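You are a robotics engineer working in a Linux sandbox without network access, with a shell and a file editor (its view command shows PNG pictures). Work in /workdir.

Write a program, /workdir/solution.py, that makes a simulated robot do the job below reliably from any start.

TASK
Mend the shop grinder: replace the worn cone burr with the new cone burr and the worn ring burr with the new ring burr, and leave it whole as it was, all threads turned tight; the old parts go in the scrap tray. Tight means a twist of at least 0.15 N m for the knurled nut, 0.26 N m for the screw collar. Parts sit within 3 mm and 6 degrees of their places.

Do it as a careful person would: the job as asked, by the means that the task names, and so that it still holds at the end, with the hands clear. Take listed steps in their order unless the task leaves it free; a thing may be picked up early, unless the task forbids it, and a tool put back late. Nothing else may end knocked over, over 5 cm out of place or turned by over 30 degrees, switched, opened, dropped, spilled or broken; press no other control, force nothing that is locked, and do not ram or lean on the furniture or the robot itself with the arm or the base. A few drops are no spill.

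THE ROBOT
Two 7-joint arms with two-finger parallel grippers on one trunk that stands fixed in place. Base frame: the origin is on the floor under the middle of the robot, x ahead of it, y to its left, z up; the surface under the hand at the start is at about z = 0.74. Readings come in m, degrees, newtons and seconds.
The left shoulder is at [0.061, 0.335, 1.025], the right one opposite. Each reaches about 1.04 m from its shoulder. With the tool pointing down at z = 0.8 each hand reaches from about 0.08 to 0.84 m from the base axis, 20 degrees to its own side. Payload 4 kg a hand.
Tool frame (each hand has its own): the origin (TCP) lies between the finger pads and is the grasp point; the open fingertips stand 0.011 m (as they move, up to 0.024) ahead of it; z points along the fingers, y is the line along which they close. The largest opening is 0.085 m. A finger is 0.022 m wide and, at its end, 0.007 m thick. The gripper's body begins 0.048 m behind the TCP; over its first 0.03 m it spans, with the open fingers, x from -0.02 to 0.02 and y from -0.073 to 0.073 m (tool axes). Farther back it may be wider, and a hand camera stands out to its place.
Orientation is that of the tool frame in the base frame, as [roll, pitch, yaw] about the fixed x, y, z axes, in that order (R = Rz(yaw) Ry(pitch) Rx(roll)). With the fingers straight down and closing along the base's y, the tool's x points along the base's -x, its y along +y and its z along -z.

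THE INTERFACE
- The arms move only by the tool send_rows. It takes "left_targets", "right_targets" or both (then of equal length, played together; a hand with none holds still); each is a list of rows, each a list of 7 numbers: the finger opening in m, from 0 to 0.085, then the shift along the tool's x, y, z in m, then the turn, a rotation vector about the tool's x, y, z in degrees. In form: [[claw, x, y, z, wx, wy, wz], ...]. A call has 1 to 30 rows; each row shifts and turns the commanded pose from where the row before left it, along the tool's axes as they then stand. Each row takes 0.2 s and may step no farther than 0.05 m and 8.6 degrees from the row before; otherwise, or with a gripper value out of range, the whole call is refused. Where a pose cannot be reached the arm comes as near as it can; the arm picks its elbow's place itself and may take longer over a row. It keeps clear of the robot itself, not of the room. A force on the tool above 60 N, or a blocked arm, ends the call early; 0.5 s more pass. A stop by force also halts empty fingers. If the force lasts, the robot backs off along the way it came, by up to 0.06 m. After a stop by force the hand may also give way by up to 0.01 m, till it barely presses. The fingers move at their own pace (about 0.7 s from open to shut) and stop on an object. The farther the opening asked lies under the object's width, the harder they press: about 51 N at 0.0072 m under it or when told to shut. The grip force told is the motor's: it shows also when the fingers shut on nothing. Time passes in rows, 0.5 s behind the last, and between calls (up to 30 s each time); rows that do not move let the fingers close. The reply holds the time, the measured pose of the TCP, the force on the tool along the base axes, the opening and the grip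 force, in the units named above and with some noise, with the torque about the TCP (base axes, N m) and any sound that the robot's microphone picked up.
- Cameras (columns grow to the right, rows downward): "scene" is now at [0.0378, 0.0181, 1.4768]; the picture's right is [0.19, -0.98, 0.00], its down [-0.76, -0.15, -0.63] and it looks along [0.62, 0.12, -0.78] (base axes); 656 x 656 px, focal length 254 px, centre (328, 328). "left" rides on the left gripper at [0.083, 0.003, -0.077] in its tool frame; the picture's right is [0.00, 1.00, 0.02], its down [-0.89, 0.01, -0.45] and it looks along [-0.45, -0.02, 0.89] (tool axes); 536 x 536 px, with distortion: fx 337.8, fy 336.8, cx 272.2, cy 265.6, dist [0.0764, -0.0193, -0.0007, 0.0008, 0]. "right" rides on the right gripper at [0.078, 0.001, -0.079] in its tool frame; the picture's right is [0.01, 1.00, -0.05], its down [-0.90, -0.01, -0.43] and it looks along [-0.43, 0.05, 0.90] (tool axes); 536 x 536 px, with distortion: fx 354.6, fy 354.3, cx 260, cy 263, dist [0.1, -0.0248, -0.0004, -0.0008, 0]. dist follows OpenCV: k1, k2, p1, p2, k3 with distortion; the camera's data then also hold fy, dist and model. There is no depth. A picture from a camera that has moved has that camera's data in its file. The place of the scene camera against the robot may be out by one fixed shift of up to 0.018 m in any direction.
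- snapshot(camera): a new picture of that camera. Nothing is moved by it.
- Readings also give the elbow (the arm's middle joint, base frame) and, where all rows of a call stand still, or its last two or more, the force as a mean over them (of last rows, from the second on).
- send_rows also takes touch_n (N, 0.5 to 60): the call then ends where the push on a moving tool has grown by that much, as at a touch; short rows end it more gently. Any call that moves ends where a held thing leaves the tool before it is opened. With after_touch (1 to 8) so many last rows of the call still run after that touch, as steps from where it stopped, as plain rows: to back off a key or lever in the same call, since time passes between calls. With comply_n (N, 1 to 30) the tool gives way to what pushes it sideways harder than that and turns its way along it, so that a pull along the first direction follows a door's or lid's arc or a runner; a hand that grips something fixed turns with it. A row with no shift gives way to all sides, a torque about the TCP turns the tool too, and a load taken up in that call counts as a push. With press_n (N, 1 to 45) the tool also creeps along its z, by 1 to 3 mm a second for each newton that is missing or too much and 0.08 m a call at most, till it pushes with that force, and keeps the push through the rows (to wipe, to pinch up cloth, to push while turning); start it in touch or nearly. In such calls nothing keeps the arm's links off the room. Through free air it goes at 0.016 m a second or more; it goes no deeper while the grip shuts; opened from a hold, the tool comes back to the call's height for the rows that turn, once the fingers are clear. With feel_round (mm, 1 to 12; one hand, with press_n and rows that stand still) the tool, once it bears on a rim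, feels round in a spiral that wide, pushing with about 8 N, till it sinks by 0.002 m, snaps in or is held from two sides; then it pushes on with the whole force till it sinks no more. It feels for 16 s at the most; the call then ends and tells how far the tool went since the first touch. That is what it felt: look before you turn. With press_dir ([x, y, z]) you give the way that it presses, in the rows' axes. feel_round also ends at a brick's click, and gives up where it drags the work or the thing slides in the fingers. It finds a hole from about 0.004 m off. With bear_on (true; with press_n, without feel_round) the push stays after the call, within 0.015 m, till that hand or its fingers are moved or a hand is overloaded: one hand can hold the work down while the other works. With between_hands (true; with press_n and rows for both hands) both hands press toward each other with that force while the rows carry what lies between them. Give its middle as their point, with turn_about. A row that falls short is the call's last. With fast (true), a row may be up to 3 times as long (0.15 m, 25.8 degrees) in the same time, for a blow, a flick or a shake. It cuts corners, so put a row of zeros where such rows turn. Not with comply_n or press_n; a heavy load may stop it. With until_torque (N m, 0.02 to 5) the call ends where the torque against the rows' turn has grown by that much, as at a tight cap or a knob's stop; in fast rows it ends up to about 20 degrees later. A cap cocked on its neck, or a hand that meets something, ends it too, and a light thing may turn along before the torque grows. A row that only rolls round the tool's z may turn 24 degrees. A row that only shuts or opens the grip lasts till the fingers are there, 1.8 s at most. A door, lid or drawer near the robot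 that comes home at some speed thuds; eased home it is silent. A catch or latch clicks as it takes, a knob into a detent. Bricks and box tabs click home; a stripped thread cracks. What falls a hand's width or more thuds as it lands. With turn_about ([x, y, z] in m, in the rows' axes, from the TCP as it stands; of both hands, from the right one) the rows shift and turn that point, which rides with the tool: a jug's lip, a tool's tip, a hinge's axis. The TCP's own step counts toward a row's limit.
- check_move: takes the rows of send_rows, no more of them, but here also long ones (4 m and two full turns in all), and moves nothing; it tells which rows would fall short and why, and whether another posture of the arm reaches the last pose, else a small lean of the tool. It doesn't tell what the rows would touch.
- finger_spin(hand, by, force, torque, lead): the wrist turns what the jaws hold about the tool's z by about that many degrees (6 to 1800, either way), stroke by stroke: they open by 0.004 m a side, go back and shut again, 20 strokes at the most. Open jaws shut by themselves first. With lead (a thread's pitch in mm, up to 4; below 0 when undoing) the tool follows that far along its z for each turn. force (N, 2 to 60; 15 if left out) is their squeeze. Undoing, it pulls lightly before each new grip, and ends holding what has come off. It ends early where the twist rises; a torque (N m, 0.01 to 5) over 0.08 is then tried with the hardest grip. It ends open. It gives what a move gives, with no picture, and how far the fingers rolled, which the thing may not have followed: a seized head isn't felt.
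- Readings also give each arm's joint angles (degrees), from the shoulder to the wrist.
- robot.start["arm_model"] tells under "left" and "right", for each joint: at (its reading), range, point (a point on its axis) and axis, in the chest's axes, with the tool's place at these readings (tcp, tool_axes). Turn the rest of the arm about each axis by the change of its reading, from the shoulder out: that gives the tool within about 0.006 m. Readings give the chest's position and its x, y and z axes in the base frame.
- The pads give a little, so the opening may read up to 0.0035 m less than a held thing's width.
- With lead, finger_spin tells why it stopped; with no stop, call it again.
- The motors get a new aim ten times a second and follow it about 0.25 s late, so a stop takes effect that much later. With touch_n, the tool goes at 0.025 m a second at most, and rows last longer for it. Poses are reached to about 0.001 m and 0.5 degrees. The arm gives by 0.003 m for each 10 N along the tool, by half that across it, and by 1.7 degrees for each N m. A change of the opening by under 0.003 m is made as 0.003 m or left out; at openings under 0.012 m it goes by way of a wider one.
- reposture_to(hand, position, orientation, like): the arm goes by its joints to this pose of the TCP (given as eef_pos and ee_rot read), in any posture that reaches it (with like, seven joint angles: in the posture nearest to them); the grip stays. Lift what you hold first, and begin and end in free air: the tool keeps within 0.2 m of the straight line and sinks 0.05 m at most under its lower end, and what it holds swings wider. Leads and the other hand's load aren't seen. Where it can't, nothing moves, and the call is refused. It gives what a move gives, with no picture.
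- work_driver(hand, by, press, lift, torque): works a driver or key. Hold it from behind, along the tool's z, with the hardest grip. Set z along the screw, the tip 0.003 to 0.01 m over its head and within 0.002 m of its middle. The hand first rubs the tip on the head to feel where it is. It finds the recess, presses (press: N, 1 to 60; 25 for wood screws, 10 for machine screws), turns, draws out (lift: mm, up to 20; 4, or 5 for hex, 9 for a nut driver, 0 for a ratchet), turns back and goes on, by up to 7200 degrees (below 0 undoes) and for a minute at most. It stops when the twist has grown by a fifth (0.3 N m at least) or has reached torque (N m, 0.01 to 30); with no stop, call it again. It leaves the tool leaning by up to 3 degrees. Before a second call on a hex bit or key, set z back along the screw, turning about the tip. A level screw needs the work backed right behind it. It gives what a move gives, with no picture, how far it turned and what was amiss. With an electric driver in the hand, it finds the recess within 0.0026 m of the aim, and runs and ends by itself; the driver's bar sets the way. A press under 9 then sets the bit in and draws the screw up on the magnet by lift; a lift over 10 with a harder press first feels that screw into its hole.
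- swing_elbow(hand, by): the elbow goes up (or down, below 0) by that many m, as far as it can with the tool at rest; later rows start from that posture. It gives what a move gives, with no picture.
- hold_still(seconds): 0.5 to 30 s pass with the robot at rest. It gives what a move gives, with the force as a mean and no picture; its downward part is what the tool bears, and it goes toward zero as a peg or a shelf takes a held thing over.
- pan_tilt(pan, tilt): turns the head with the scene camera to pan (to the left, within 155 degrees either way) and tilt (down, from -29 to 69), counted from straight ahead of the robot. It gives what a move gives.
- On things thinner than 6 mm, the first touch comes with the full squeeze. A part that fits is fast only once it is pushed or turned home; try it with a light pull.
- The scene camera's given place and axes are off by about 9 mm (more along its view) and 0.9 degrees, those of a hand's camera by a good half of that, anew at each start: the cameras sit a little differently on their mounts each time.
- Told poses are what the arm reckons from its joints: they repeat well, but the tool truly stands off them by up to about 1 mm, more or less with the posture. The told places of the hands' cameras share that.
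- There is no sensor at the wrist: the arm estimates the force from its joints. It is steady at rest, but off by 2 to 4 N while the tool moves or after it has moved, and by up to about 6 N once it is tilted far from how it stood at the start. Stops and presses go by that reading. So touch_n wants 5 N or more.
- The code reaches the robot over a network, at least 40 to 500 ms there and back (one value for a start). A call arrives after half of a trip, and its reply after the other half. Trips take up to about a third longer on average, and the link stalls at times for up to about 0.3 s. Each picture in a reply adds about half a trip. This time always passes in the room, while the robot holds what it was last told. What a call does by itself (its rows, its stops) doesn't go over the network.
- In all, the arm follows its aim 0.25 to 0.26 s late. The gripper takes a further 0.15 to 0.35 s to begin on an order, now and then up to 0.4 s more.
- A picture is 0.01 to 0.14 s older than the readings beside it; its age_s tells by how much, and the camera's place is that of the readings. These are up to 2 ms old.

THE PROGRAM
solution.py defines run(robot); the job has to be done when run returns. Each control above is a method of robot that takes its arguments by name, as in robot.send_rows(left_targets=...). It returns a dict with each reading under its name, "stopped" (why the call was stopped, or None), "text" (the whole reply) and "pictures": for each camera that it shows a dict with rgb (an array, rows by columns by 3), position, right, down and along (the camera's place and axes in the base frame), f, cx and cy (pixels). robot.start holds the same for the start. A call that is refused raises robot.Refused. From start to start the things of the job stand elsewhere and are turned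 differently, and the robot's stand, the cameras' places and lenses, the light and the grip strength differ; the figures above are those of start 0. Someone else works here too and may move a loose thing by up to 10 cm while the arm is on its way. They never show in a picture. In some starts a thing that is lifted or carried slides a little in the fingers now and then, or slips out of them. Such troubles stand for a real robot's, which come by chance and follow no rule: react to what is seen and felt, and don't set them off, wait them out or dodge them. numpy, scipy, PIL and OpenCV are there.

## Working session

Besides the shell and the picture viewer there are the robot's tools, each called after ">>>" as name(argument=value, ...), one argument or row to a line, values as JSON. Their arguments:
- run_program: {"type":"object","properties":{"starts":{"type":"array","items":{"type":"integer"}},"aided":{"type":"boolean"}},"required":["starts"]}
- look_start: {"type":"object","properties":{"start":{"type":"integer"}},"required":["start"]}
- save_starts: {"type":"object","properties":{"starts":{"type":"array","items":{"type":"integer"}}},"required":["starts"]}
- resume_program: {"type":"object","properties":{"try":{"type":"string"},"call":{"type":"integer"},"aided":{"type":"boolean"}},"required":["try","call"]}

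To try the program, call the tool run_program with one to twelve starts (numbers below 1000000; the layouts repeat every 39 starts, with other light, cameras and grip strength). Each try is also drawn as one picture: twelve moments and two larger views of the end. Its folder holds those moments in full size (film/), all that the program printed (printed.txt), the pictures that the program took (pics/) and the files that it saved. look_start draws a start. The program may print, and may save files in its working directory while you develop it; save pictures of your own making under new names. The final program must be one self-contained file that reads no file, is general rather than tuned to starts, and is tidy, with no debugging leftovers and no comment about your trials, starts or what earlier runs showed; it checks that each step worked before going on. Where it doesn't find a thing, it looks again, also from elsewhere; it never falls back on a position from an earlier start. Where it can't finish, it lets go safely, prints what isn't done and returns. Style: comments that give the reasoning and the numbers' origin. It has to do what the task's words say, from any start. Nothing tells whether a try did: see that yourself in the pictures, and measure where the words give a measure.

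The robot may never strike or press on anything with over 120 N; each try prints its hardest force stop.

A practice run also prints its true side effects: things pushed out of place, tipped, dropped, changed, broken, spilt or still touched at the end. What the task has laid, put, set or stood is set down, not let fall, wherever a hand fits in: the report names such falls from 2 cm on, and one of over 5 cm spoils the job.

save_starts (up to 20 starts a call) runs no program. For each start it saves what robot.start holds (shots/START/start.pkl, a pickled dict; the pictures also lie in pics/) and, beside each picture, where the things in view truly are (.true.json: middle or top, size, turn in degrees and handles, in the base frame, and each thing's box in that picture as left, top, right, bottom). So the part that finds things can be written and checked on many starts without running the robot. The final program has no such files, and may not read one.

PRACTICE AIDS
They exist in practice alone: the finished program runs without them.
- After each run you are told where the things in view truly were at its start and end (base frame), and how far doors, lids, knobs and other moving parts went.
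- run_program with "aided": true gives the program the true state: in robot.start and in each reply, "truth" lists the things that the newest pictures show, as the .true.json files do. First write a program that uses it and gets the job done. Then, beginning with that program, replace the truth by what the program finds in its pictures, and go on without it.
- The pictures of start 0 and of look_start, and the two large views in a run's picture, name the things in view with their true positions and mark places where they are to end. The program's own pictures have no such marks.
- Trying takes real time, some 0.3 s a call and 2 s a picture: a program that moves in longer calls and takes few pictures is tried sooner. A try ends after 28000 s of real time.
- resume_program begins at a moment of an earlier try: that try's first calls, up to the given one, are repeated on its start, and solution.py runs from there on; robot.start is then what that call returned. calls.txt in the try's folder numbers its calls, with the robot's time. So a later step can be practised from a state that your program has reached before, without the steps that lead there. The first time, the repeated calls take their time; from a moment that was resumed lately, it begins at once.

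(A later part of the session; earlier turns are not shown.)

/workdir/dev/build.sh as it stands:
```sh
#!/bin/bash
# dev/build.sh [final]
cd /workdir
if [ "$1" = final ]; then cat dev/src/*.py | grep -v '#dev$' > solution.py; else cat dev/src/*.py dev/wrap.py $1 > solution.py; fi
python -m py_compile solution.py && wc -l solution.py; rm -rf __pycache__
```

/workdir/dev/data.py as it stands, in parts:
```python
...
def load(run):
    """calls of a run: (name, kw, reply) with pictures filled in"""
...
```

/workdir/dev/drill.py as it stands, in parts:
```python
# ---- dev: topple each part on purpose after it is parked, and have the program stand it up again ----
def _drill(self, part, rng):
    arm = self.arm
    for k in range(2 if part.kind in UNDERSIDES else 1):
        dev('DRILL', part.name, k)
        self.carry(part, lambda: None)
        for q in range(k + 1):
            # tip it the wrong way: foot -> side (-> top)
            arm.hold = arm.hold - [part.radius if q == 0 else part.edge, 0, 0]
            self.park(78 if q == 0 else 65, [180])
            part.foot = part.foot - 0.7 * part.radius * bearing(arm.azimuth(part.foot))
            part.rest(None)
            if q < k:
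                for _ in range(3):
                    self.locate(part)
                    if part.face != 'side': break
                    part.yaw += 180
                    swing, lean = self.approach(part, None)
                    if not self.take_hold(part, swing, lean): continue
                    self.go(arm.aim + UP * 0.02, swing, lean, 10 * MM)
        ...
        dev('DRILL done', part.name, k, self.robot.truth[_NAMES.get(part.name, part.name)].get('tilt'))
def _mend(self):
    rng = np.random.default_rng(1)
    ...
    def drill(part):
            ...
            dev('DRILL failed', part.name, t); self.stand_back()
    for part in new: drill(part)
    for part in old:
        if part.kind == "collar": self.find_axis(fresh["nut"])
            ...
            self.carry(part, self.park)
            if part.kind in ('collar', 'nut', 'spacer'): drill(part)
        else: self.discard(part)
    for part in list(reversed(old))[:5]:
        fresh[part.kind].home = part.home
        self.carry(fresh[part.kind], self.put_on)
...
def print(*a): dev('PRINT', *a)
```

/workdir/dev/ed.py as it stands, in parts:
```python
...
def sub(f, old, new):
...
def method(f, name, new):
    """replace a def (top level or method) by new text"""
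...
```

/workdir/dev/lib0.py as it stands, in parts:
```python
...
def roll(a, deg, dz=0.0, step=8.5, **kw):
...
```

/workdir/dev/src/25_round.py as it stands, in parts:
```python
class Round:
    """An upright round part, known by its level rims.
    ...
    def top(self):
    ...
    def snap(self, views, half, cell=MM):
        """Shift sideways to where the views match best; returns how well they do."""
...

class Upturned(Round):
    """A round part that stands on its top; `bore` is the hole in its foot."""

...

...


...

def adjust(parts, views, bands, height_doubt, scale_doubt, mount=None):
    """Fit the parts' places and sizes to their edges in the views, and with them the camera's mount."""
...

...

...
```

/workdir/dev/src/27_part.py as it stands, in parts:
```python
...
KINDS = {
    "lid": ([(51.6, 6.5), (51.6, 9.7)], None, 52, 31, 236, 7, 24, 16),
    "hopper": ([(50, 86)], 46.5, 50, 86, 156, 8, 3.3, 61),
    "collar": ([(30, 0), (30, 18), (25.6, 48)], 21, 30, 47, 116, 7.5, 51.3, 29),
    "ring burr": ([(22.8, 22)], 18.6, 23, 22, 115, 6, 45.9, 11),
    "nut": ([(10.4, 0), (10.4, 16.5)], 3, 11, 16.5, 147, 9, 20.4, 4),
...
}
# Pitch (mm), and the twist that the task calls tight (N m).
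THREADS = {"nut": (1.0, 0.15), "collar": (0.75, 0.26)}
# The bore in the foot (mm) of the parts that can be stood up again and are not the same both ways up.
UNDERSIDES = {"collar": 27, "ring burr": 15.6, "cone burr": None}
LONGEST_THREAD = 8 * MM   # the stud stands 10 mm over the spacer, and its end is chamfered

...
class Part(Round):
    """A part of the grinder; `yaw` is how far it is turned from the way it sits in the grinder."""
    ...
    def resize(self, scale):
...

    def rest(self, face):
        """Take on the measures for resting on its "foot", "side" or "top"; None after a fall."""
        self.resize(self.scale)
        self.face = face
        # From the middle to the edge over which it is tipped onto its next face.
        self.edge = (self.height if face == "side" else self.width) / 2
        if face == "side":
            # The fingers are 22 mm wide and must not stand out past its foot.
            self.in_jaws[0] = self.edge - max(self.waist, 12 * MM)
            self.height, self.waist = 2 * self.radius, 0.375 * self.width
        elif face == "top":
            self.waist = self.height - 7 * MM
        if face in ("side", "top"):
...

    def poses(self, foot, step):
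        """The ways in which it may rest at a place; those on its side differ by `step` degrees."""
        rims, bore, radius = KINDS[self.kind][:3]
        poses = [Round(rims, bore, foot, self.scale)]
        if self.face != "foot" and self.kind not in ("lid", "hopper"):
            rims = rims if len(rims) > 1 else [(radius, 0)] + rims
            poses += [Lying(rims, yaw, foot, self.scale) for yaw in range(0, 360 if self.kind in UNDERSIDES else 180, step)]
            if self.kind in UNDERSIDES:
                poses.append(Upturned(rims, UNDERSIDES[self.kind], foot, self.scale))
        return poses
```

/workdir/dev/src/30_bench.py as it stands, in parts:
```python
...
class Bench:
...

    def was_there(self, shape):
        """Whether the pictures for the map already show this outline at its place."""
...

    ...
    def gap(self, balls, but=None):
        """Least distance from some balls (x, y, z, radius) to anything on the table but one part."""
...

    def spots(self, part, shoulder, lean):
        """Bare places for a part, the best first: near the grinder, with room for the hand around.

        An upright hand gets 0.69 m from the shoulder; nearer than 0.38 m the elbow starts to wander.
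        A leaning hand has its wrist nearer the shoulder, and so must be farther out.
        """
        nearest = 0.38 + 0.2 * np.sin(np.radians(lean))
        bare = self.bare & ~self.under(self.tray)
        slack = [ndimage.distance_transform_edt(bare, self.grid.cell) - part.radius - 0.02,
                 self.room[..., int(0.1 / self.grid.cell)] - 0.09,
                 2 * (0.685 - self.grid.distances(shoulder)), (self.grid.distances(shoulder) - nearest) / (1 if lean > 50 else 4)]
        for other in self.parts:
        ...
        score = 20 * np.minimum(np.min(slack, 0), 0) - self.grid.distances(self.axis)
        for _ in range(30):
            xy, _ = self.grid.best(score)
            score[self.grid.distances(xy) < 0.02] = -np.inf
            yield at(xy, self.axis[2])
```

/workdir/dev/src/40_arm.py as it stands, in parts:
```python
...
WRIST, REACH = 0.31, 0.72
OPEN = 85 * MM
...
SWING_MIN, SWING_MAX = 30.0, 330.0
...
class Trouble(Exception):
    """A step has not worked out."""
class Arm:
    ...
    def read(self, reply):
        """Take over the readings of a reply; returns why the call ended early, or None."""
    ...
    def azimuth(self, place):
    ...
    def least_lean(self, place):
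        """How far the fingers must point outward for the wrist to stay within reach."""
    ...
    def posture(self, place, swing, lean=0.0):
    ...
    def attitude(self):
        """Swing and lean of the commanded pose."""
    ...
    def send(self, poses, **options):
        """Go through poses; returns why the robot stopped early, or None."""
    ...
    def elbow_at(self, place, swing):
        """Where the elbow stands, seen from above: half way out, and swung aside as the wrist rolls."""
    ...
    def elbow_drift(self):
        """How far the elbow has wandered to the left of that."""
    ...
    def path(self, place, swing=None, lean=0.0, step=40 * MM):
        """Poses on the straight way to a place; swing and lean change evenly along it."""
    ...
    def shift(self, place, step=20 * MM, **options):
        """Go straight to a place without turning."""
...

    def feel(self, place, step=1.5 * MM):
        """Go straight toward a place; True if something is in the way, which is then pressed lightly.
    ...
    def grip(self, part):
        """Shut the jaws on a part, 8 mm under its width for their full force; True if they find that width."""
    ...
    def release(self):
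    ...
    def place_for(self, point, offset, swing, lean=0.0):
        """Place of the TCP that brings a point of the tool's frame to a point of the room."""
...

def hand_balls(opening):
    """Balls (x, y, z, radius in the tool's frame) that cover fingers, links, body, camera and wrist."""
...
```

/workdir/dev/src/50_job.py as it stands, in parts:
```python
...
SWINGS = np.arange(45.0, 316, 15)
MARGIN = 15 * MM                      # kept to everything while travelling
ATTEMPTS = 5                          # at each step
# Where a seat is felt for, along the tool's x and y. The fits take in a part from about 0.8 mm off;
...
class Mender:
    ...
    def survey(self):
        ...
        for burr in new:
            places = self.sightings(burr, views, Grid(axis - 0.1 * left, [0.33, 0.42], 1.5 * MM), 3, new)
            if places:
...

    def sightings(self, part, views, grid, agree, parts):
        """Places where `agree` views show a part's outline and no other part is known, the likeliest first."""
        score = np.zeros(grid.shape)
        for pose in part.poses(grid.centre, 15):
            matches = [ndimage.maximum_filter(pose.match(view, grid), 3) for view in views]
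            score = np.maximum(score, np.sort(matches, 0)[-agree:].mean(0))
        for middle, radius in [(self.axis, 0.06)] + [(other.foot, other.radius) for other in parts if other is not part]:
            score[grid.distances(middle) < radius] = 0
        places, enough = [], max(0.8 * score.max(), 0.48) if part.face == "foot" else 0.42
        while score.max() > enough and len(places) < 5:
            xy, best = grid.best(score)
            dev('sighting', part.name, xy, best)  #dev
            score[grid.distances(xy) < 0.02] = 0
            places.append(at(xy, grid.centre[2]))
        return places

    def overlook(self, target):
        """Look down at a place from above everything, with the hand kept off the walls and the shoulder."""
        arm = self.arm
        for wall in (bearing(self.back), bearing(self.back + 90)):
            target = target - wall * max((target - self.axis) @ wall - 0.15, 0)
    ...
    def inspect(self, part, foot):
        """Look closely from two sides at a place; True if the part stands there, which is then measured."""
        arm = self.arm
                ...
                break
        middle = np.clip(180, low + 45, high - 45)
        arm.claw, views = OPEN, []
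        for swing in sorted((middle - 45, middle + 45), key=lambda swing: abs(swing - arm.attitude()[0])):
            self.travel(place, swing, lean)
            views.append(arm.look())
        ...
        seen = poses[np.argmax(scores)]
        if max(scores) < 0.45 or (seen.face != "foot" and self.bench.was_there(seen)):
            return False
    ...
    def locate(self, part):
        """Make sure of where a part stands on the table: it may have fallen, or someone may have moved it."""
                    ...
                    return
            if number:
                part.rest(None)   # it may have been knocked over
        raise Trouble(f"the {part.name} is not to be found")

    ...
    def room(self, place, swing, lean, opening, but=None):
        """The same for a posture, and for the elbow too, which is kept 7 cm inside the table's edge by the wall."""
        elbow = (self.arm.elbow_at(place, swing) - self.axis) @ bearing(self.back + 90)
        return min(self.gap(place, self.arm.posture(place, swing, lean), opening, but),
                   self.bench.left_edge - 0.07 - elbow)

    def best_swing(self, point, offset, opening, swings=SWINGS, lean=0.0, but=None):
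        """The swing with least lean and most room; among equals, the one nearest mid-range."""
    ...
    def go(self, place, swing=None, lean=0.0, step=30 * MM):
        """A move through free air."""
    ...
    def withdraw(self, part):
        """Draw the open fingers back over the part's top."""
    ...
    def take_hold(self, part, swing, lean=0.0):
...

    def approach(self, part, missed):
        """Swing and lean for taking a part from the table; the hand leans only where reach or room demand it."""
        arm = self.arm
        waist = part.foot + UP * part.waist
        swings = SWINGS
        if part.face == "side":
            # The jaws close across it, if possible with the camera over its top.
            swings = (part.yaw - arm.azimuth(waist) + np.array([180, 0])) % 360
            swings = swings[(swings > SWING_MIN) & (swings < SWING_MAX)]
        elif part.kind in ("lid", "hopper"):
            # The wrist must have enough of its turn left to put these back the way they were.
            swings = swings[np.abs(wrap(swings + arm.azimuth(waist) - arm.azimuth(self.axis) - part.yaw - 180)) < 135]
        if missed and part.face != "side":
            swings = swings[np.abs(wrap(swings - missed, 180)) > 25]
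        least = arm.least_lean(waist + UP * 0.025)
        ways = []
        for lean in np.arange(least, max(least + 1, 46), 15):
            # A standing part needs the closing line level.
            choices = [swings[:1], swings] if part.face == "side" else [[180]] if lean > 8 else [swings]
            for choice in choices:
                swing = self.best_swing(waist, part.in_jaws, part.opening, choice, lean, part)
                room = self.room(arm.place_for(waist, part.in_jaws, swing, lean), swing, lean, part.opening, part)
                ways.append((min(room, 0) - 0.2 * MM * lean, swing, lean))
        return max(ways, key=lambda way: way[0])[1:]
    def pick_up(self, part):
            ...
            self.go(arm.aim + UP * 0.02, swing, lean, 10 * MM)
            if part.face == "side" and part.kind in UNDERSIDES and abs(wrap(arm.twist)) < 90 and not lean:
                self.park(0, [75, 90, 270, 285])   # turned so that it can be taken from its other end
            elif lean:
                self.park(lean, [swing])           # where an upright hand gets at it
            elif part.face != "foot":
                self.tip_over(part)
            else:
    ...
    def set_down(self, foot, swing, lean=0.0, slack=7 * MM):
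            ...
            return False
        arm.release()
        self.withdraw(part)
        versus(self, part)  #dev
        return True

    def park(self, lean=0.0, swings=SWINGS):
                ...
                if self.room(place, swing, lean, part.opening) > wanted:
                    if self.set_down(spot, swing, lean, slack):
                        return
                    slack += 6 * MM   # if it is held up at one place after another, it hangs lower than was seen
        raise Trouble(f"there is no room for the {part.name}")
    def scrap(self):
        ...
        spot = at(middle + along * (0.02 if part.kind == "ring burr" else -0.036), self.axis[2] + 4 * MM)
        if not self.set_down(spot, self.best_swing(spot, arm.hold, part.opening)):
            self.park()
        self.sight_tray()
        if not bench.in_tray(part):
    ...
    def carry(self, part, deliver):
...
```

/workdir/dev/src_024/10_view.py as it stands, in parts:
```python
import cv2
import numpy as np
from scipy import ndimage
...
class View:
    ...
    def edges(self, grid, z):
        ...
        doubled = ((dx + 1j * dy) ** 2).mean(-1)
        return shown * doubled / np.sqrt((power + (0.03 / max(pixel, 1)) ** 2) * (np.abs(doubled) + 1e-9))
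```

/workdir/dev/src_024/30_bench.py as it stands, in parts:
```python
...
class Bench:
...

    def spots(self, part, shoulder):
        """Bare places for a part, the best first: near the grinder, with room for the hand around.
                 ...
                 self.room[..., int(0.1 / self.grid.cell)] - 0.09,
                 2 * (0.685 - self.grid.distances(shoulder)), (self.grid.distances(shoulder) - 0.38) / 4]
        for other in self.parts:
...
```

View /tmp/m.png

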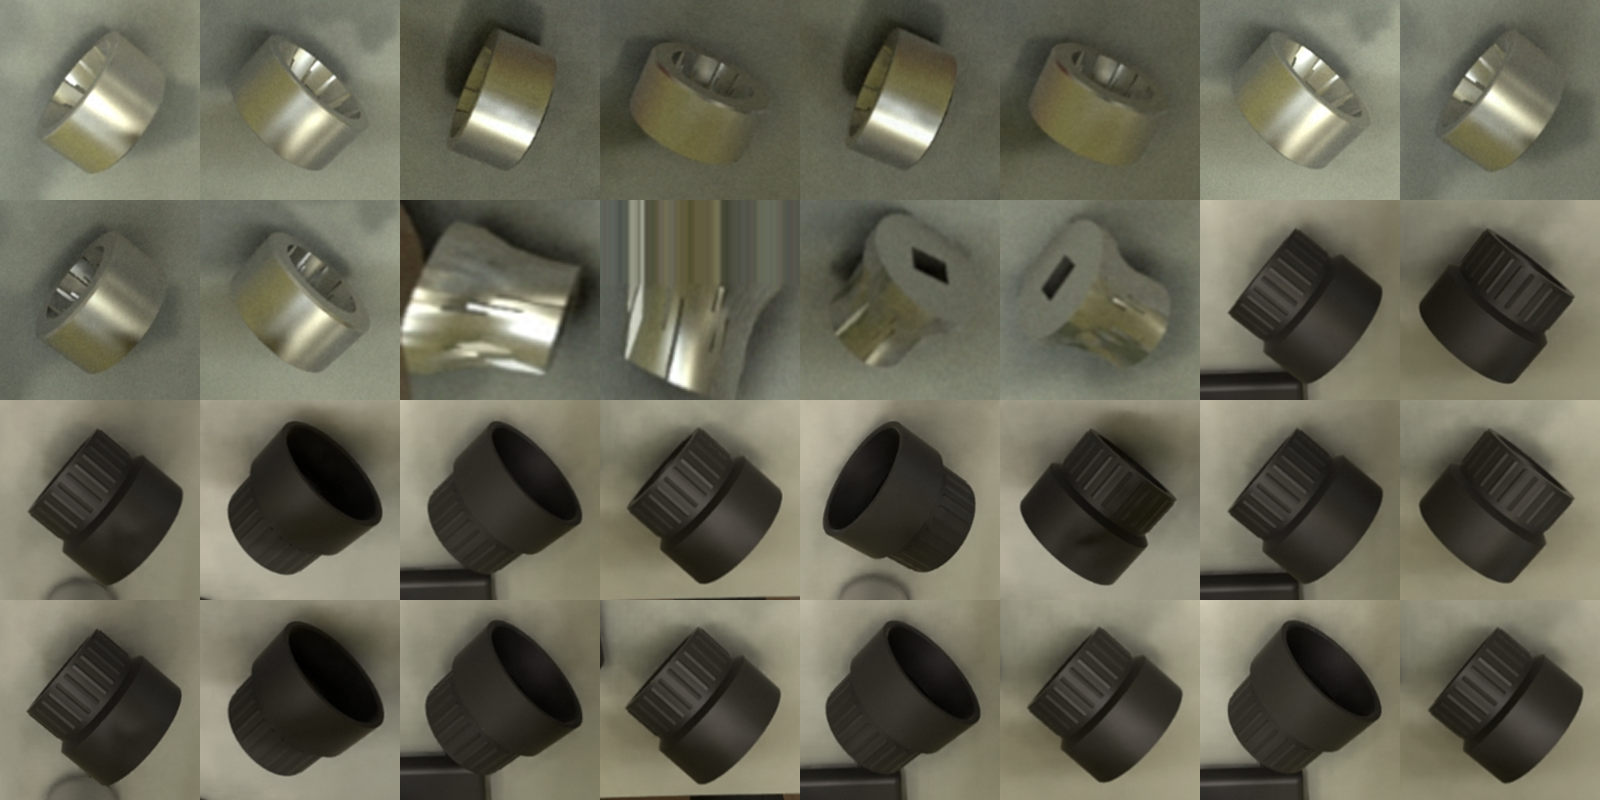

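```bash
cd /workdir && cat > /tmp/e4.py <<'E'
import sys,re; sys.path.insert(0,'dev')
from ed import *
p='dev/src/25_round.py'; s=open(p).read(); a=s.index('class Upturned'); b=s.index('def adjust')
s=s[:a]+'''class Fallen(Round):
    """A round part on its side or its top; `foot` is the point of the ground under its middle.

    `rims` are its whole profile and `bores` the radii of the holes in its foot and its top. Its top
    is tilted by `tilt` degrees toward the bearing `yaw`.
    """

    def __init__(self, rims, bores, tilt, yaw, foot, scale):
        super().__init__(rims, None, foot, scale)
        self.bores, self.yaw = np.array(bores) * MM, yaw
        self.face = "top" if tilt > 135 else "side"
        self.axes = turn(UP * yaw) @ turn([0, tilt, 0])

    def contour(self, view):
        """Its silhouette and the bore that faces the camera, cast on the level plane through its middle."""
        length, dot = self.rims[-1, 1], self.rims[0, 0] / 50

        def circle(radius, height):
            return self.scale * rim(UP * (height - length / 2), radius, np.arange(36) * np.pi / 18) @ self.axes.T

        def border(*bodies):
            mask = np.zeros((300, 300), np.uint8)
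            for points in bodies:
                cast = view.hit((middle + points - view.place) @ view.axes, middle[2]) - middle
                cv2.fillConvexPoly(mask, cv2.convexHull(np.int32(cast[:, :2] / dot + 150.5)), 1)
            line = cv2.findContours(mask, cv2.RETR_EXTERNAL, cv2.CHAIN_APPROX_NONE)[0][0][::5, 0]
            along = np.roll(line, 1, 0) - np.roll(line, -1, 0)
            return middle[2] - self.foot[2], (line - 150) * dot, np.arctan2(along[:, 0], -along[:, 1])

        circles = np.array([circle(*values) for values in self.rims])
        middle = self.foot - UP * circles[..., 2].min()
        lines = [border(*np.hstack([circles[:-1], circles[1:]]))]
        facing = (view.place - middle) @ self.axes[:, 2] / np.linalg.norm(view.place - middle)
        if abs(facing) > 0.25 and self.bores.any():
            lines.append(border(circle(self.bores[int(facing > 0)], length * (facing > 0))))
        return lines

    def match(self, view, grid):
        """The silhouette changes with the line of sight, so a wide grid is done tile by tile."""
        def tile(xy):
            there = copy(self)
            there.foot = at(xy, self.foot[2])
            return there.match(view, Grid(there.foot, 30 * grid.cell, grid.cell))

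        if max(grid.shape) <= 61:
            return super().match(view, grid)
        tiles = Grid(grid.centre, np.array(grid.shape) * grid.cell / 2, 61 * grid.cell)
        score = np.block([[tile(xy) for xy in row] for row in tiles.xy])
        i, j = (np.array(score.shape) - grid.shape) // 2
        return score[i:i + grid.shape[0], j:j + grid.shape[1]]


'''+s[b:]
open(p,'w').write(s)
sub('10_view.py','import cv2\n','from copy import copy\n\nimport cv2\n')
E
python /tmp/e4.py
cat > /tmp/t4.py <<'E'
import sys,re,time; sys.path.insert(0,'dev')
from data import *
import glob
from multiprocessing import Pool
for f in sorted(glob.glob('dev/src/*.py')): exec(open(f).read())
cv2.setNumThreads(0)
L=pickle.load(open('/tmp/fallen1.pkl','rb'))
def one(a):
    (run,kind,p,tilt,pics,axis,mount,sc),(rims,bores,t)=a
    V=[View(x,mount) for x in pics]
    G=[Fallen(rims,bores,t,y,at(p,axis[2]),sc) for y in range(0,360,6)]; S=np.array([g.snap(V,4*MM,0.75*MM) for g in G]); k=S.argmax()
    return f'{S[k]:.2f}/{S[(k+30+np.arange(-2,3))%60].max():.2f}'
M={'ring burr':[([(22.8,0),(22.8,22)],b,90) for b in [(0,0),(21.5,18.6),(20.5,18.6),(21,17.5),(22,18)]],
'cone burr':[(r,(0,0),100) for r in [[(15,0),(15,3),(11.8,11),(11.2,23.5)],[(15,0),(14.5,5),(12,12),(11.2,23.5)],[(15,0),(12,12),(11.2,24)],[(15,0),(15,2),(12,10),(11.2,24)],[(14.5,0),(14.5,4),(11.5,11),(11,24)]]],
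'collar':[([(30,0),(30,h),(25.6,h+1),(25.6,48)],(b,21),t) for h,b,t in [(26,27,99),(24,27,99),(22,27,99),(26,26,99),(26,28,99)]]}
with Pool(4) as P:
  for kind in M:
    for m in M[kind]: print(kind,m,*P.map(one,[(l,m) for l in L if l[1]==kind][:5]))
E
nproc; python /tmp/t4.py
```

```text
2
ring burr ([(22.8, 0), (22.8, 22)], (0, 0), 90) 0.53/0.53 0.53/0.53 0.56/0.56 0.48/0.48 0.51/0.51
ring burr ([(22.8, 0), (22.8, 22)], (21.5, 18.6), 90) 0.50/0.45 0.48/0.48 0.53/0.50 0.44/0.44 0.49/0.45
ring burr ([(22.8, 0), (22.8, 22)], (20.5, 18.6), 90) 0.47/0.45 0.48/0.48 0.51/0.50 0.45/0.44 0.46/0.45
ring burr ([(22.8, 0), (22.8, 22)], (21, 17.5), 90) 0.47/0.42 0.48/0.46 0.53/0.52 0.44/0.44 0.48/0.40
ring burr ([(22.8, 0), (22.8, 22)], (22, 18), 90) 0.49/0.42 0.50/0.46 0.54/0.51 0.46/0.44 0.48/0.44
cone burr ([(15, 0), (15, 3), (11.8, 11), (11.2, 23.5)], (0, 0), 100) 0.38/0.24 0.41/0.25
cone burr ([(15, 0), (14.5, 5), (12, 12), (11.2, 23.5)], (0, 0), 100) 0.35/0.24 0.43/0.27
cone burr ([(15, 0), (12, 12), (11.2, 24)], (0, 0), 100) 0.37/0.24 0.37/0.27
cone burr ([(15, 0), (15, 2), (12, 10), (11.2, 24)], (0, 0), 100) 0.39/0.22 0.38/0.28
cone burr ([(14.5, 0), (14.5, 4), (11.5, 11), (11, 24)], (0, 0), 100) 0.43/0.23 0.37/0.27
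collar ([(30, 0), (30, 26), (25.6, 27), (25.6, 48)], (27, 21), 99) 0.74/0.23 0.70/0.26 0.71/0.17 0.59/0.19 0.59/0.20
collar ([(30, 0), (30, 24), (25.6, 25), (25.6, 48)], (27, 21), 99) 0.77/0.22 0.74/0.26 0.76/0.17 0.62/0.19 0.62/0.20
collar ([(30, 0), (30, 22), (25.6, 23), (25.6, 48)], (27, 21), 99) 0.76/0.23 0.74/0.25 0.75/0.16 0.57/0.19 0.66/0.19
collar ([(30, 0), (30, 26), (25.6, 27), (25.6, 48)], (26, 21), 99) 0.71/0.23 0.68/0.26 0.66/0.18 0.58/0.19 0.58/0.20
collar ([(30, 0), (30, 26), (25.6, 27), (25.6, 48)], (28, 21), 99) 0.73/0.23 0.70/0.26 0.70/0.17 0.59/0.18 0.60/0.20
```

```bash
cd /workdir && cat > /tmp/t5.py <<'E'
import sys,re,time; sys.path.insert(0,'dev')
from data import *
import glob
for f in sorted(glob.glob('dev/src/*.py')): exec(open(f).read().replace('(0.03 / max','(FL / max'))
L=pickle.load(open('/tmp/fallen1.pkl','rb'))
M={'ring burr':([(22.8,0),(22.8,22)],(21.5,18.3),90),'cone burr':([(14.8,0),(14.5,4),(11.8,11),(11.1,23.7)],(0,0),100)}
ims=[]
for run,kind,p,tilt,pics,axis,mount,sc in L:
    if kind not in M: continue
    V=[View(x,mount) for x in pics]; out=[]
    for FL in (0.03,0.015,0.008):
        G=[Fallen(*M[kind],y,at(p,axis[2]+dz*MM),sc) for dz in (-1,1) for y in range(0,360,6)]; S=np.array([g.snap(V,3*MM,0.75*MM) for g in G]); k=S.argmax()
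        bg=max(Fallen(*M[kind],y,at(p+[0.0,0.045,0],axis[2]),sc).snap(V,15*MM,0.75*MM) for y in range(0,360,12))
        out.append(f'{S[k]:.2f}/{S.reshape(2,60)[:,(k+30+np.arange(-2,3))%60].max():.2f} y{G[k].yaw} bg{bg:.2f}')
    print(kind,p,*out,sep='  ')
    g=G[k]
    for v,pic in zip(V,pics):
        q=v.project(p); h=int(KINDS[kind][2]*1.5*MM/v.grain(p))
        im=cv2.resize(cv2.getRectSubPix(np.array(pic['rgb']),(2*h,2*h),tuple(map(float,q))),(300,300),interpolation=cv2.INTER_CUBIC)
        for lev,pts,an in g.contour(v):
            for x in (v.project(g.foot+np.column_stack([pts,np.full(len(pts),lev)]))[::2]-q)*150/h+150: cv2.circle(im,tuple(int(c) for c in x),1,(255,0,0),-1)
        ims.append(im)
ims=[ims[i] for i in (0,1,2,3,8,9,12,13)]
cv2.imwrite('/tmp/m.png',np.vstack([np.hstack(ims[i:i+4]) for i in range(0,len(ims),4)])[...,::-1])
E
python /tmp/t5.py
```

```text
ring burr  [0.602 0.08  0.766]  0.47/0.42 y156 bg0.13  0.50/0.44 y156 bg0.16  0.50/0.44 y156 bg0.17
ring burr  [0.605 0.079 0.766]  0.50/0.45 y156 bg0.12  0.53/0.47 y156 bg0.14  0.53/0.48 y156 bg0.16
ring burr  [0.445 0.399 0.766]  0.47/0.45 y114 bg0.13  0.48/0.47 y114 bg0.15  0.49/0.48 y114 bg0.16
ring burr  [0.444 0.402 0.766]  0.44/0.44 y114 bg0.12  0.46/0.45 y114 bg0.16  0.46/0.45 y114 bg0.17
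ring burr  [0.609 0.082 0.766]  0.50/0.46 y156 bg0.12  0.53/0.49 y156 bg0.15  0.54/0.49 y156 bg0.17
cone burr  [0.56  0.052 0.755]  0.37/0.25 y156 bg0.10  0.39/0.26 y156 bg0.15  0.39/0.27 y156 bg0.18
cone burr  [0.554 0.053 0.755]  0.38/0.28 y156 bg0.16  0.38/0.29 y156 bg0.18  0.39/0.30 y156 bg0.20
```

View /tmp/m.png

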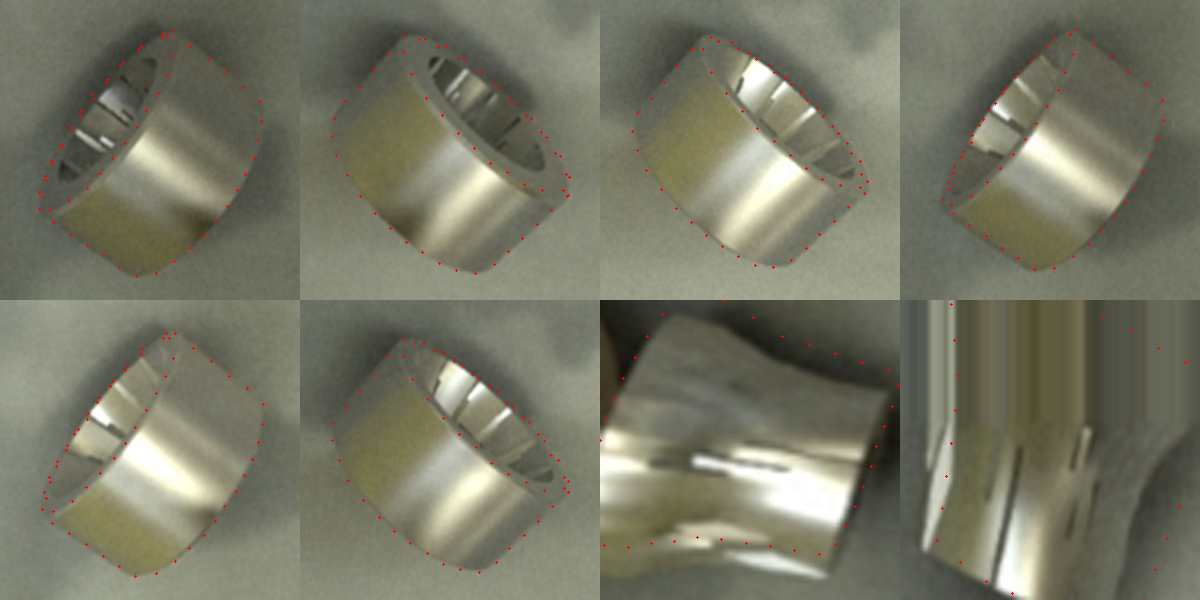

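```bash
cd /workdir && cat > /tmp/t6.py <<'E'
exec(open('/tmp/t4.py').read().split("M={")[0])
for b in [(16.2,18.6),(16.8,18.6),(15.8,19)]: print(b,*[one((l,([(22.8,0),(22.8,22)],b,90))) for l in L if l[1]=='ring burr'])
run,kind,p,tilt,pics,axis,mount,sc=[l for l in L if l[1]=='cone burr'][0]
V=[View(x,mount) for x in pics]
x=np.array([14.8,14.5,4,11.8,11,11.1,23.7,100,156.,0])
def f(x):
    g=Fallen([(x[0],0),(x[1],x[2]),(x[3],x[4]),(x[5],x[6])],(0,0),x[7],x[8],at(p,axis[2]+x[9]*MM),sc); return g.snap(V,4*MM,0.5*MM),g
rng=np.random.default_rng(0); best,g=f(x); print(best)
for i in range(500):
    y=x+rng.normal(size=10)*[.3,.3,1,.3,1,.3,.3,0,2,.5]*(rng.random(10)<.4); s,h=f(y)
    if s>best: best,x,g=s,y,h
print(best,x.round(1)); ims=[]
for v,pic in zip(V,pics):
    q=v.project(p); h=int(KINDS[kind][2]*1.5*MM/v.grain(p))
    im=cv2.resize(cv2.getRectSubPix(np.array(pic['rgb']),(2*h,2*h),tuple(map(float,q))),(300,300),interpolation=cv2.INTER_CUBIC)
    for lev,pts,an in g.contour(v):
        for x in (v.project(g.foot+np.column_stack([pts,np.full(len(pts),lev)]))[::2]-q)*150/h+150: cv2.circle(im,tuple(int(c) for c in x),1,(255,0,0),-1)
    ims.append(im)
cv2.imwrite('/tmp/m.png',np.hstack(ims)[...,::-1])
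E
python /tmp/t6.py
```

```text
(16.2, 18.6) 0.45/0.43 0.48/0.40 0.55/0.50 0.45/0.44 0.45/0.38
(16.8, 18.6) 0.45/0.43 0.48/0.39 0.53/0.50 0.45/0.44 0.45/0.38
(15.8, 19) 0.46/0.43 0.50/0.39 0.53/0.50 0.44/0.43 0.45/0.35
0.3814447091951646
0.4792413930366636 [ 14.9  13.5   5.9  11.6  10.   11.2  23.9 100.  155.4  -0.4]
```

View /tmp/m.png

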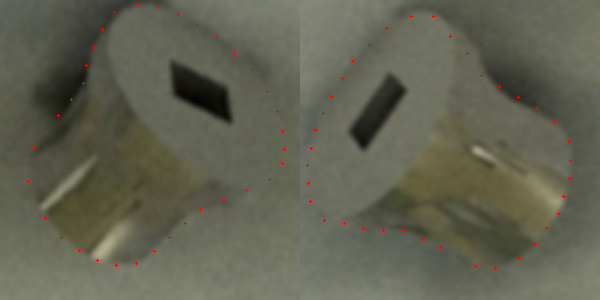

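```bash
cd /workdir && cat > /tmp/e5.py <<'E'
import sys,re; sys.path.insert(0,'dev')
from ed import *
sub('27_part.py','''# The bore in the foot (mm) of the parts that can be stood up again and are not the same both ways up.
UNDERSIDES = {"collar": 27, "ring burr": 15.6, "cone burr": None}
''','')
sub('27_part.py','''# Pitch (mm), and''','''# The parts that can be stood up again after a fall: their profile, the bores in foot and top, and
# their tilt when they lie on their side. The nut and the spacer are the same both ways up.
PROFILES = {
    "collar": ([(30, 0), (30, 23), (25.6, 24), (25.6, 48)], (27, 21), 99),
    "ring burr": ([(22.8, 0), (22.8, 22)], (16, 18.7), 90),
    "nut": ([(10.4, 0), (10.4, 16.5)], (0, 0), 90),
    "spacer": ([(9.5, 0), (9.5, 8)], (0, 0), 90),
    "cone burr": ([(14.9, 0), (13.8, 5), (11.7, 10), (11.2, 23.8)], (0, 0), 100),
}
EITHER_WAY = ("nut", "spacer")
# Pitch (mm), and''')
method('27_part.py','rest','''
    def rest(self, face):
        """Take on the measures for resting on its "foot", "side" or "top"; None if that is not known."""
        self.resize(self.scale)
        self.face = face
        if face == "side":
            self.height, self.waist = 2 * self.radius, 0.375 * self.width
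        elif face == "top":
            self.waist = self.height - 9 * MM
        if face in ("side", "top"):
            self.opening = 2 * self.radius + 13 * MM
''')
method('27_part.py','poses','''
    def poses(self, foot, step):
        """The ways in which it may rest at a place; those on its side differ by `step` degrees."""
        poses = [Round(*KINDS[self.kind][:2], foot, self.scale)]
        if self.face != "foot" and self.kind in PROFILES:
            rims, bores, tilt = PROFILES[self.kind]
            ways = [(tilt, yaw) for yaw in range(0, 180, step)]
            if self.kind not in EITHER_WAY:
                ways += [(tilt, yaw + 180) for _, yaw in ways] + [(180, 0)]
            poses += [Fallen(rims, bores, *way, foot, self.scale) for way in ways]
        return poses
''')
sub('30_bench.py','''    def spots(self, part, shoulder, lean):''','''    def spots(self, part, shoulder):''')
sub('30_bench.py','''        A leaning hand has its wrist nearer the shoulder, and so must be farther out.
        """
        nearest = 0.38 + 0.2 * np.sin(np.radians(lean))
''','''        """
''')
sub('30_bench.py','''(self.grid.distances(shoulder) - nearest) / (1 if lean > 50 else 4)]''','''(self.grid.distances(shoulder) - 0.38) / 4]''')
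sub('30_bench.py','''        for _ in range(30):
            xy, _ = self.grid.best(score)
            score[self.grid.distances(xy) < 0.02] = -np.inf
''','''        worst = score.max() - 0.3
        while score.max() > worst:
            xy, _ = self.grid.best(score)
            score[self.grid.distances(xy) < 0.02] = -np.inf
''')
method('30_bench.py','was_there','''
    def was_there(self, shape, score):
        """Whether something stood at a shape's place, or matched it about as well, when the map was made."""
        near = Grid(shape.foot, 3 * MM, 1.5 * MM)
        return (self.heights[self.grid.index(shape.foot)] > 0.015
                or sum(shape.match(view, near).max() > 0.8 * score for view in self.views) >= 2)
''')
method('50_job.py','sightings','''
    def sightings(self, part, views, grid, agree, parts):
        """Places where `agree` views show a part's outline and no other part is known, the likeliest first."""
        poses = part.poses(grid.centre, 15)
        scores = [np.sort([ndimage.maximum_filter(pose.match(view, grid), 3) for view in views], 0)[-agree:].mean(0)
                  for pose in poses]
        score, which = np.max(scores, 0), np.argmax(scores, 0)
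        for middle, radius in [(self.axis, 0.06)] + [(other.foot, other.radius) for other in parts if other is not part]:
            score[grid.distances(middle) < radius] = 0
        places, enough = [], max(0.8 * score.max(), 0.48) if part.face == "foot" else FAINT
        while score.max() > enough and len(places) < 4:
            xy, best = grid.best(score)
            score[grid.distances(xy) < 0.02] = 0
            pose = poses[which[grid.index(xy)]]
            pose.foot = at(xy, grid.centre[2])
            if part.face == "foot" or not self.bench.was_there(pose, best):
                dev('sighting', part.name, xy, best, pose.face)  #dev
                places.append(pose.foot)
        return places
''')
sub('50_job.py','''ATTEMPTS = 5 ''','''FAINT = 0.34                          # of its outline shows where a steel part lies and mirrors the table
TIP = 38                              # degrees each way; the ring burr tips off its top only beyond 64 in all
ATTEMPTS = 5 ''')
sub('50_job.py','''        middle = np.clip(180, low + 45, high - 45)
        arm.claw, views = OPEN, []
        for swing in sorted((middle - 45, middle + 45), key=lambda swing: abs(swing - arm.attitude()[0])):''','''        middle = np.clip(180, low + 45, high - 45)
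        swings = (middle - 45, middle + 45) if part.face == "foot" else np.linspace(low, high, 3)
        arm.claw, views = OPEN, []
        for swing in sorted(swings, reverse=bool(arm.attitude()[0] > middle)):''')
sub('50_job.py','''Look closely from two sides at a place; True if the part stands there,''','''Look closely at a place from several sides; True if the part is there,''')
sub('50_job.py','''        if max(scores) < 0.45 or (seen.face != "foot" and self.bench.was_there(seen)):''','''        if max(scores) < (FAINT if seen.face == "side" else 0.45):''')
sub('50_job.py','''            if number:
                part.rest(None)   # it may have been knocked over
''','''        part.rest(None)   # it may have been knocked over
''')
sub('50_job.py','''        """The same for a posture, and for the elbow too, which is kept 7 cm inside the table's edge by the wall."""
        elbow = (self.arm.elbow_at(place, swing) - self.axis) @ bearing(self.back + 90)
        return min(self.gap(place, self.arm.posture(place, swing, lean), opening, but),
                   self.bench.left_edge - 0.07 - elbow)
''','''        """The same for a posture, and for the arm too.

        The elbow is kept 7 cm inside the table's edge by the wall, and the wrist 0.3 m from the
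        shoulder; nearer, the folded arm would strike out backward.
        """
        arm = self.arm
        axes = arm.posture(place, swing, lean)
        elbow = (arm.elbow_at(place, swing) - self.axis) @ bearing(self.back + 90)
        return min(self.gap(place, axes, opening, but), self.bench.left_edge - 0.07 - elbow,
                   np.linalg.norm(place - WRIST * axes[:, 2] - arm.shoulder) - 0.3)
''')
method('50_job.py','approach','''
    def approach(self, part, missed):
        """Swing and lean for taking a part from the table; the hand leans only where reach or room demand it."""
        arm = self.arm
        waist = part.foot + UP * part.waist
        swings = SWINGS[np.abs(wrap(SWINGS - missed, 180)) > 25] if missed else SWINGS
        if part.face == "side":
            # The jaws close across it.
            swings = (part.yaw - arm.azimuth(waist)) % 180 + np.array([0, 180])
            swings = swings[(swings > SWING_MIN) & (swings < SWING_MAX)]
        elif part.kind in ("lid", "hopper"):
            # The wrist must have enough of its turn left to put these back the way they were.
            swings = swings[np.abs(wrap(swings + arm.azimuth(waist) - arm.azimuth(self.axis) - part.yaw - 180)) < 135]
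        least = arm.least_lean(waist + UP * 0.025)
        ways = []
        for lean in np.arange(least, max(least + 1, 46), 15):
            # A standing part needs the closing line level.
            choice = [180] if lean > 8 and part.face != "side" else swings
            swing = self.best_swing(waist, part.in_jaws, part.opening, choice, lean, part)
            room = self.room(arm.place_for(waist, part.in_jaws, swing, lean), swing, lean, part.opening, part)
            ways.append((min(room, 0) - 0.3 * MM * lean, swing, lean))
        return max(ways)[1:]
''')
sub('50_job.py','''            if part.face == "side" and part.kind in UNDERSIDES and abs(wrap(arm.twist)) < 90 and not lean:
                self.park(0, [75, 90, 270, 285])   # turned so that it can be taken from its other end
            elif lean:
                self.park(lean, [swing])           # where''','''            if lean:
                self.park(lean, [swing])   # where''')
method('50_job.py','tip_over','''
    def tipping_room(self, spot, swing):
        """Room for the hand, and reach for the wrist, while the hand tilts both ways over a place."""
        arm, part = self.arm, self.arm.held
        upright = arm.place_for(spot, arm.hold, swing)
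        rooms = [MARGIN]
        for angle in (-TIP, 0, TIP):
            place, axes = tilted(upright, arm.posture(upright, swing), part.in_jaws, angle)
            wrist = place - WRIST * axes[:, 2]
            far = np.linalg.norm(wrist - arm.shoulder)
            rooms += [self.gap(place, axes, part.opening), (far - 0.3) / 6, (REACH - far) / 3,
                      self.bench.left_edge - 0.1 - (wrist - self.axis) @ bearing(self.back + 90)]
        return min(rooms)

    def tip_over(self, part):
        """Turn a fallen part, held in the hand, from its top onto its side or from its side onto its foot.

        It is put down where there is room, taken again with the hand tilted one way, and put down
        with the hand tilted the other way, from where it tips the last few degrees by itself.
        """
        arm = self.arm
        spot, swing = max(((spot, swing) for spot in self.bench.spots(part, arm.shoulder) for swing in SWINGS),
                          key=lambda way: self.tipping_room(*way))
        dev('tip', spot, swing, self.tipping_room(spot, swing))  #dev
        # A tilt above zero raises the end on the camera's side.
        angle = TIP if abs(wrap(arm.twist)) > 90 else -TIP
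        if self.tipping_room(spot, swing) < 0 or not self.set_down(spot, swing):
            raise Trouble(f"there is no room to stand up the {part.name}")
        arm.shift(arm.place + UP * 4 * MM)   # the fingers' corners dip as they tilt
        arm.tilt(part.in_jaws, -angle)
        if arm.grip(part):
            arm.shift(arm.aim + UP * 0.025, 10 * MM)
            arm.tilt(part.in_jaws, 2 * angle)
            arm.feel(arm.aim - UP * 0.04)
            arm.release()
            part.foot, angle = spot, -angle
        arm.shift(arm.aim - arm.aim_axes[:, 2] * 0.06, 10 * MM)
        arm.tilt(np.zeros(3), angle)
        dev('tipped elbow', arm.elbow_drift())  #dev
''')
sub('50_job.py','''        arm.release()
        self.withdraw(part)
        versus(self, part)  #dev
        return True
''','''        arm.release()
        versus(self, part)  #dev
        return True
''')
sub('50_job.py','''lean, slack):
                        return
''','''lean, slack):
                        return self.withdraw(part)
''')
sub('50_job.py','''        if not self.set_down(spot, self.best_swing(spot, arm.hold, part.opening)):
            self.park()
''','''        if self.set_down(spot, self.best_swing(spot, arm.hold, part.opening)):
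            self.withdraw(part)
        else:
            self.park()
''')
sub('40_arm.py','''    def feel(self, place''','''    def tilt(self, pivot, degrees):
        """Turn slowly about the closing line, through a point of the tool's frame."""
        angles = np.linspace(0, degrees, abs(degrees) // 3 + 1)[1:]
        stopped = self.send([tilted(self.aim, self.aim_axes, pivot, angle) for angle in angles])
        if stopped:
            raise Trouble(f"the arm was stopped ({stopped})")

    def feel(self, place''')
sub('40_arm.py','''def hand_balls(''','''def tilted(place, axes, pivot, degrees):
    turned = axes @ turn([0, degrees, 0])
    return place + (axes - turned) @ pivot, turned


def hand_balls(''')
E
python /tmp/e5.py
python - <<'E'
s=open('/workdir/dev/drill.py').read()
a=s.index('def _drill'); b=s.index('def _mend')
s=s[:a]+'''def _drill(self, part, rng):
    arm = self.arm
    for k in range(2 if 'burr' in part.kind else 1):
        dev('DRILL', part.name, k)
        self.carry(part, lambda: None)
        self.tip_over(part); part.rest(None)
        if k:
            self.locate(part)
            part.yaw += 180
            swing, lean = self.approach(part, None)
            if part.face == 'side' and not lean and self.take_hold(part, swing, lean):
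                self.go(arm.aim + UP * 0.02, swing, lean, 10 * MM)
                self.tip_over(part); part.rest(None)
        part.foot = part.foot + 0.06 * bearing(rng.uniform(0, 360))
        dev('DRILL recover', part.name, k)
        self.carry(part, self.park)
        dev('DRILL done', part.name, k, self.robot.truth[_NAMES.get(part.name, part.name)].get('tilt'))
'''+s[b:]+'ATTEMPTS = 2\n'
s=s.replace("    for part in new: drill(part)\n","").replace("""            if part.kind in ('collar', 'nut', 'spacer'): drill(part)
        else: self.discard(part)
""","""        else: self.discard(part)
    for k in ('nut', 'cone burr', 'ring burr', 'spacer', 'collar'): drill(fresh[k])
""")
open('/workdir/dev/drill.py','w').write(s)
E
dev/build.sh dev/drill.py
cat > /tmp/t7.py <<'E'
import glob,time
for f in sorted(glob.glob('dev/src/*.py')): exec(open(f).read())
import pickle
for run,kind,p,pics,H,B,axis,mount,sc in pickle.load(open('/tmp/fallen0.pkl','rb'))[:3]:
    part=Part(kind,axis,sc); part.rest(None); V=[View(x,mount) for x in pics]; far=[v for v in V if v.grain(p)>1*MM and (v.project(p)>20).all() and (v.project(p)<[510,340]).all()][:3]
    t=time.time(); g=Grid(at(p+[.03,.05,0],axis[2]),0.13,1.5*MM); S=np.max([np.mean([ndimage.maximum_filter(q.match(v,g),3) for v in far],0) for q in part.poses(g.centre,15)],0)
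    print(kind,g.best(S),S[g.distances(p)<0.006].max(),p,time.time()-t)
E
python /tmp/t7.py
```

```text
1651 solution.py
nut (array([0.769 , 0.2825]), np.float64(0.6356921831193203)) 0.6356921831193203 [0.769 0.285 0.757] 0.6809360980987549
cone burr (array([0.675, 0.027]), np.float64(0.8021881609327264)) 0.53048761025009 [ 0.516 -0.035  0.763] 1.495229959487915
nut (array([0.654 , 0.1745]), np.float64(0.6977712633883962)) 0.5557743849648952 [0.633 0.174 0.746] 0.7154650688171387
```

```bash
cd /workdir && dev/build.sh dev/drill.py && tail -22 solution.py
```

```text
1651 solution.py
        self.carry(part, self.park)
        dev('DRILL done', part.name, k, self.robot.truth[_NAMES.get(part.name, part.name)].get('tilt'))
def _mend(self):
    rng = np.random.default_rng(1)
    old, new = self.survey()
    fresh = {part.kind: part for part in old + new}
    def drill(part):
        try: _drill(self, part, rng)
        except Trouble as t:
            dev('DRILL failed', part.name, t); self.stand_back()
    for part in old:
        if part.kind == "collar": self.find_axis(fresh["nut"])
        if fresh[part.kind] is part:
            self.carry(part, self.park)
        else: self.discard(part)
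    for k in ('nut', 'cone burr', 'ring burr', 'spacer', 'collar'): drill(fresh[k])
    for part in list(reversed(old))[:5]:
        fresh[part.kind].home = part.home
        self.carry(fresh[part.kind], self.put_on)
Mender.mend = _mend
def print(*a): dev('PRINT', *a)
ATTEMPTS = 2
```

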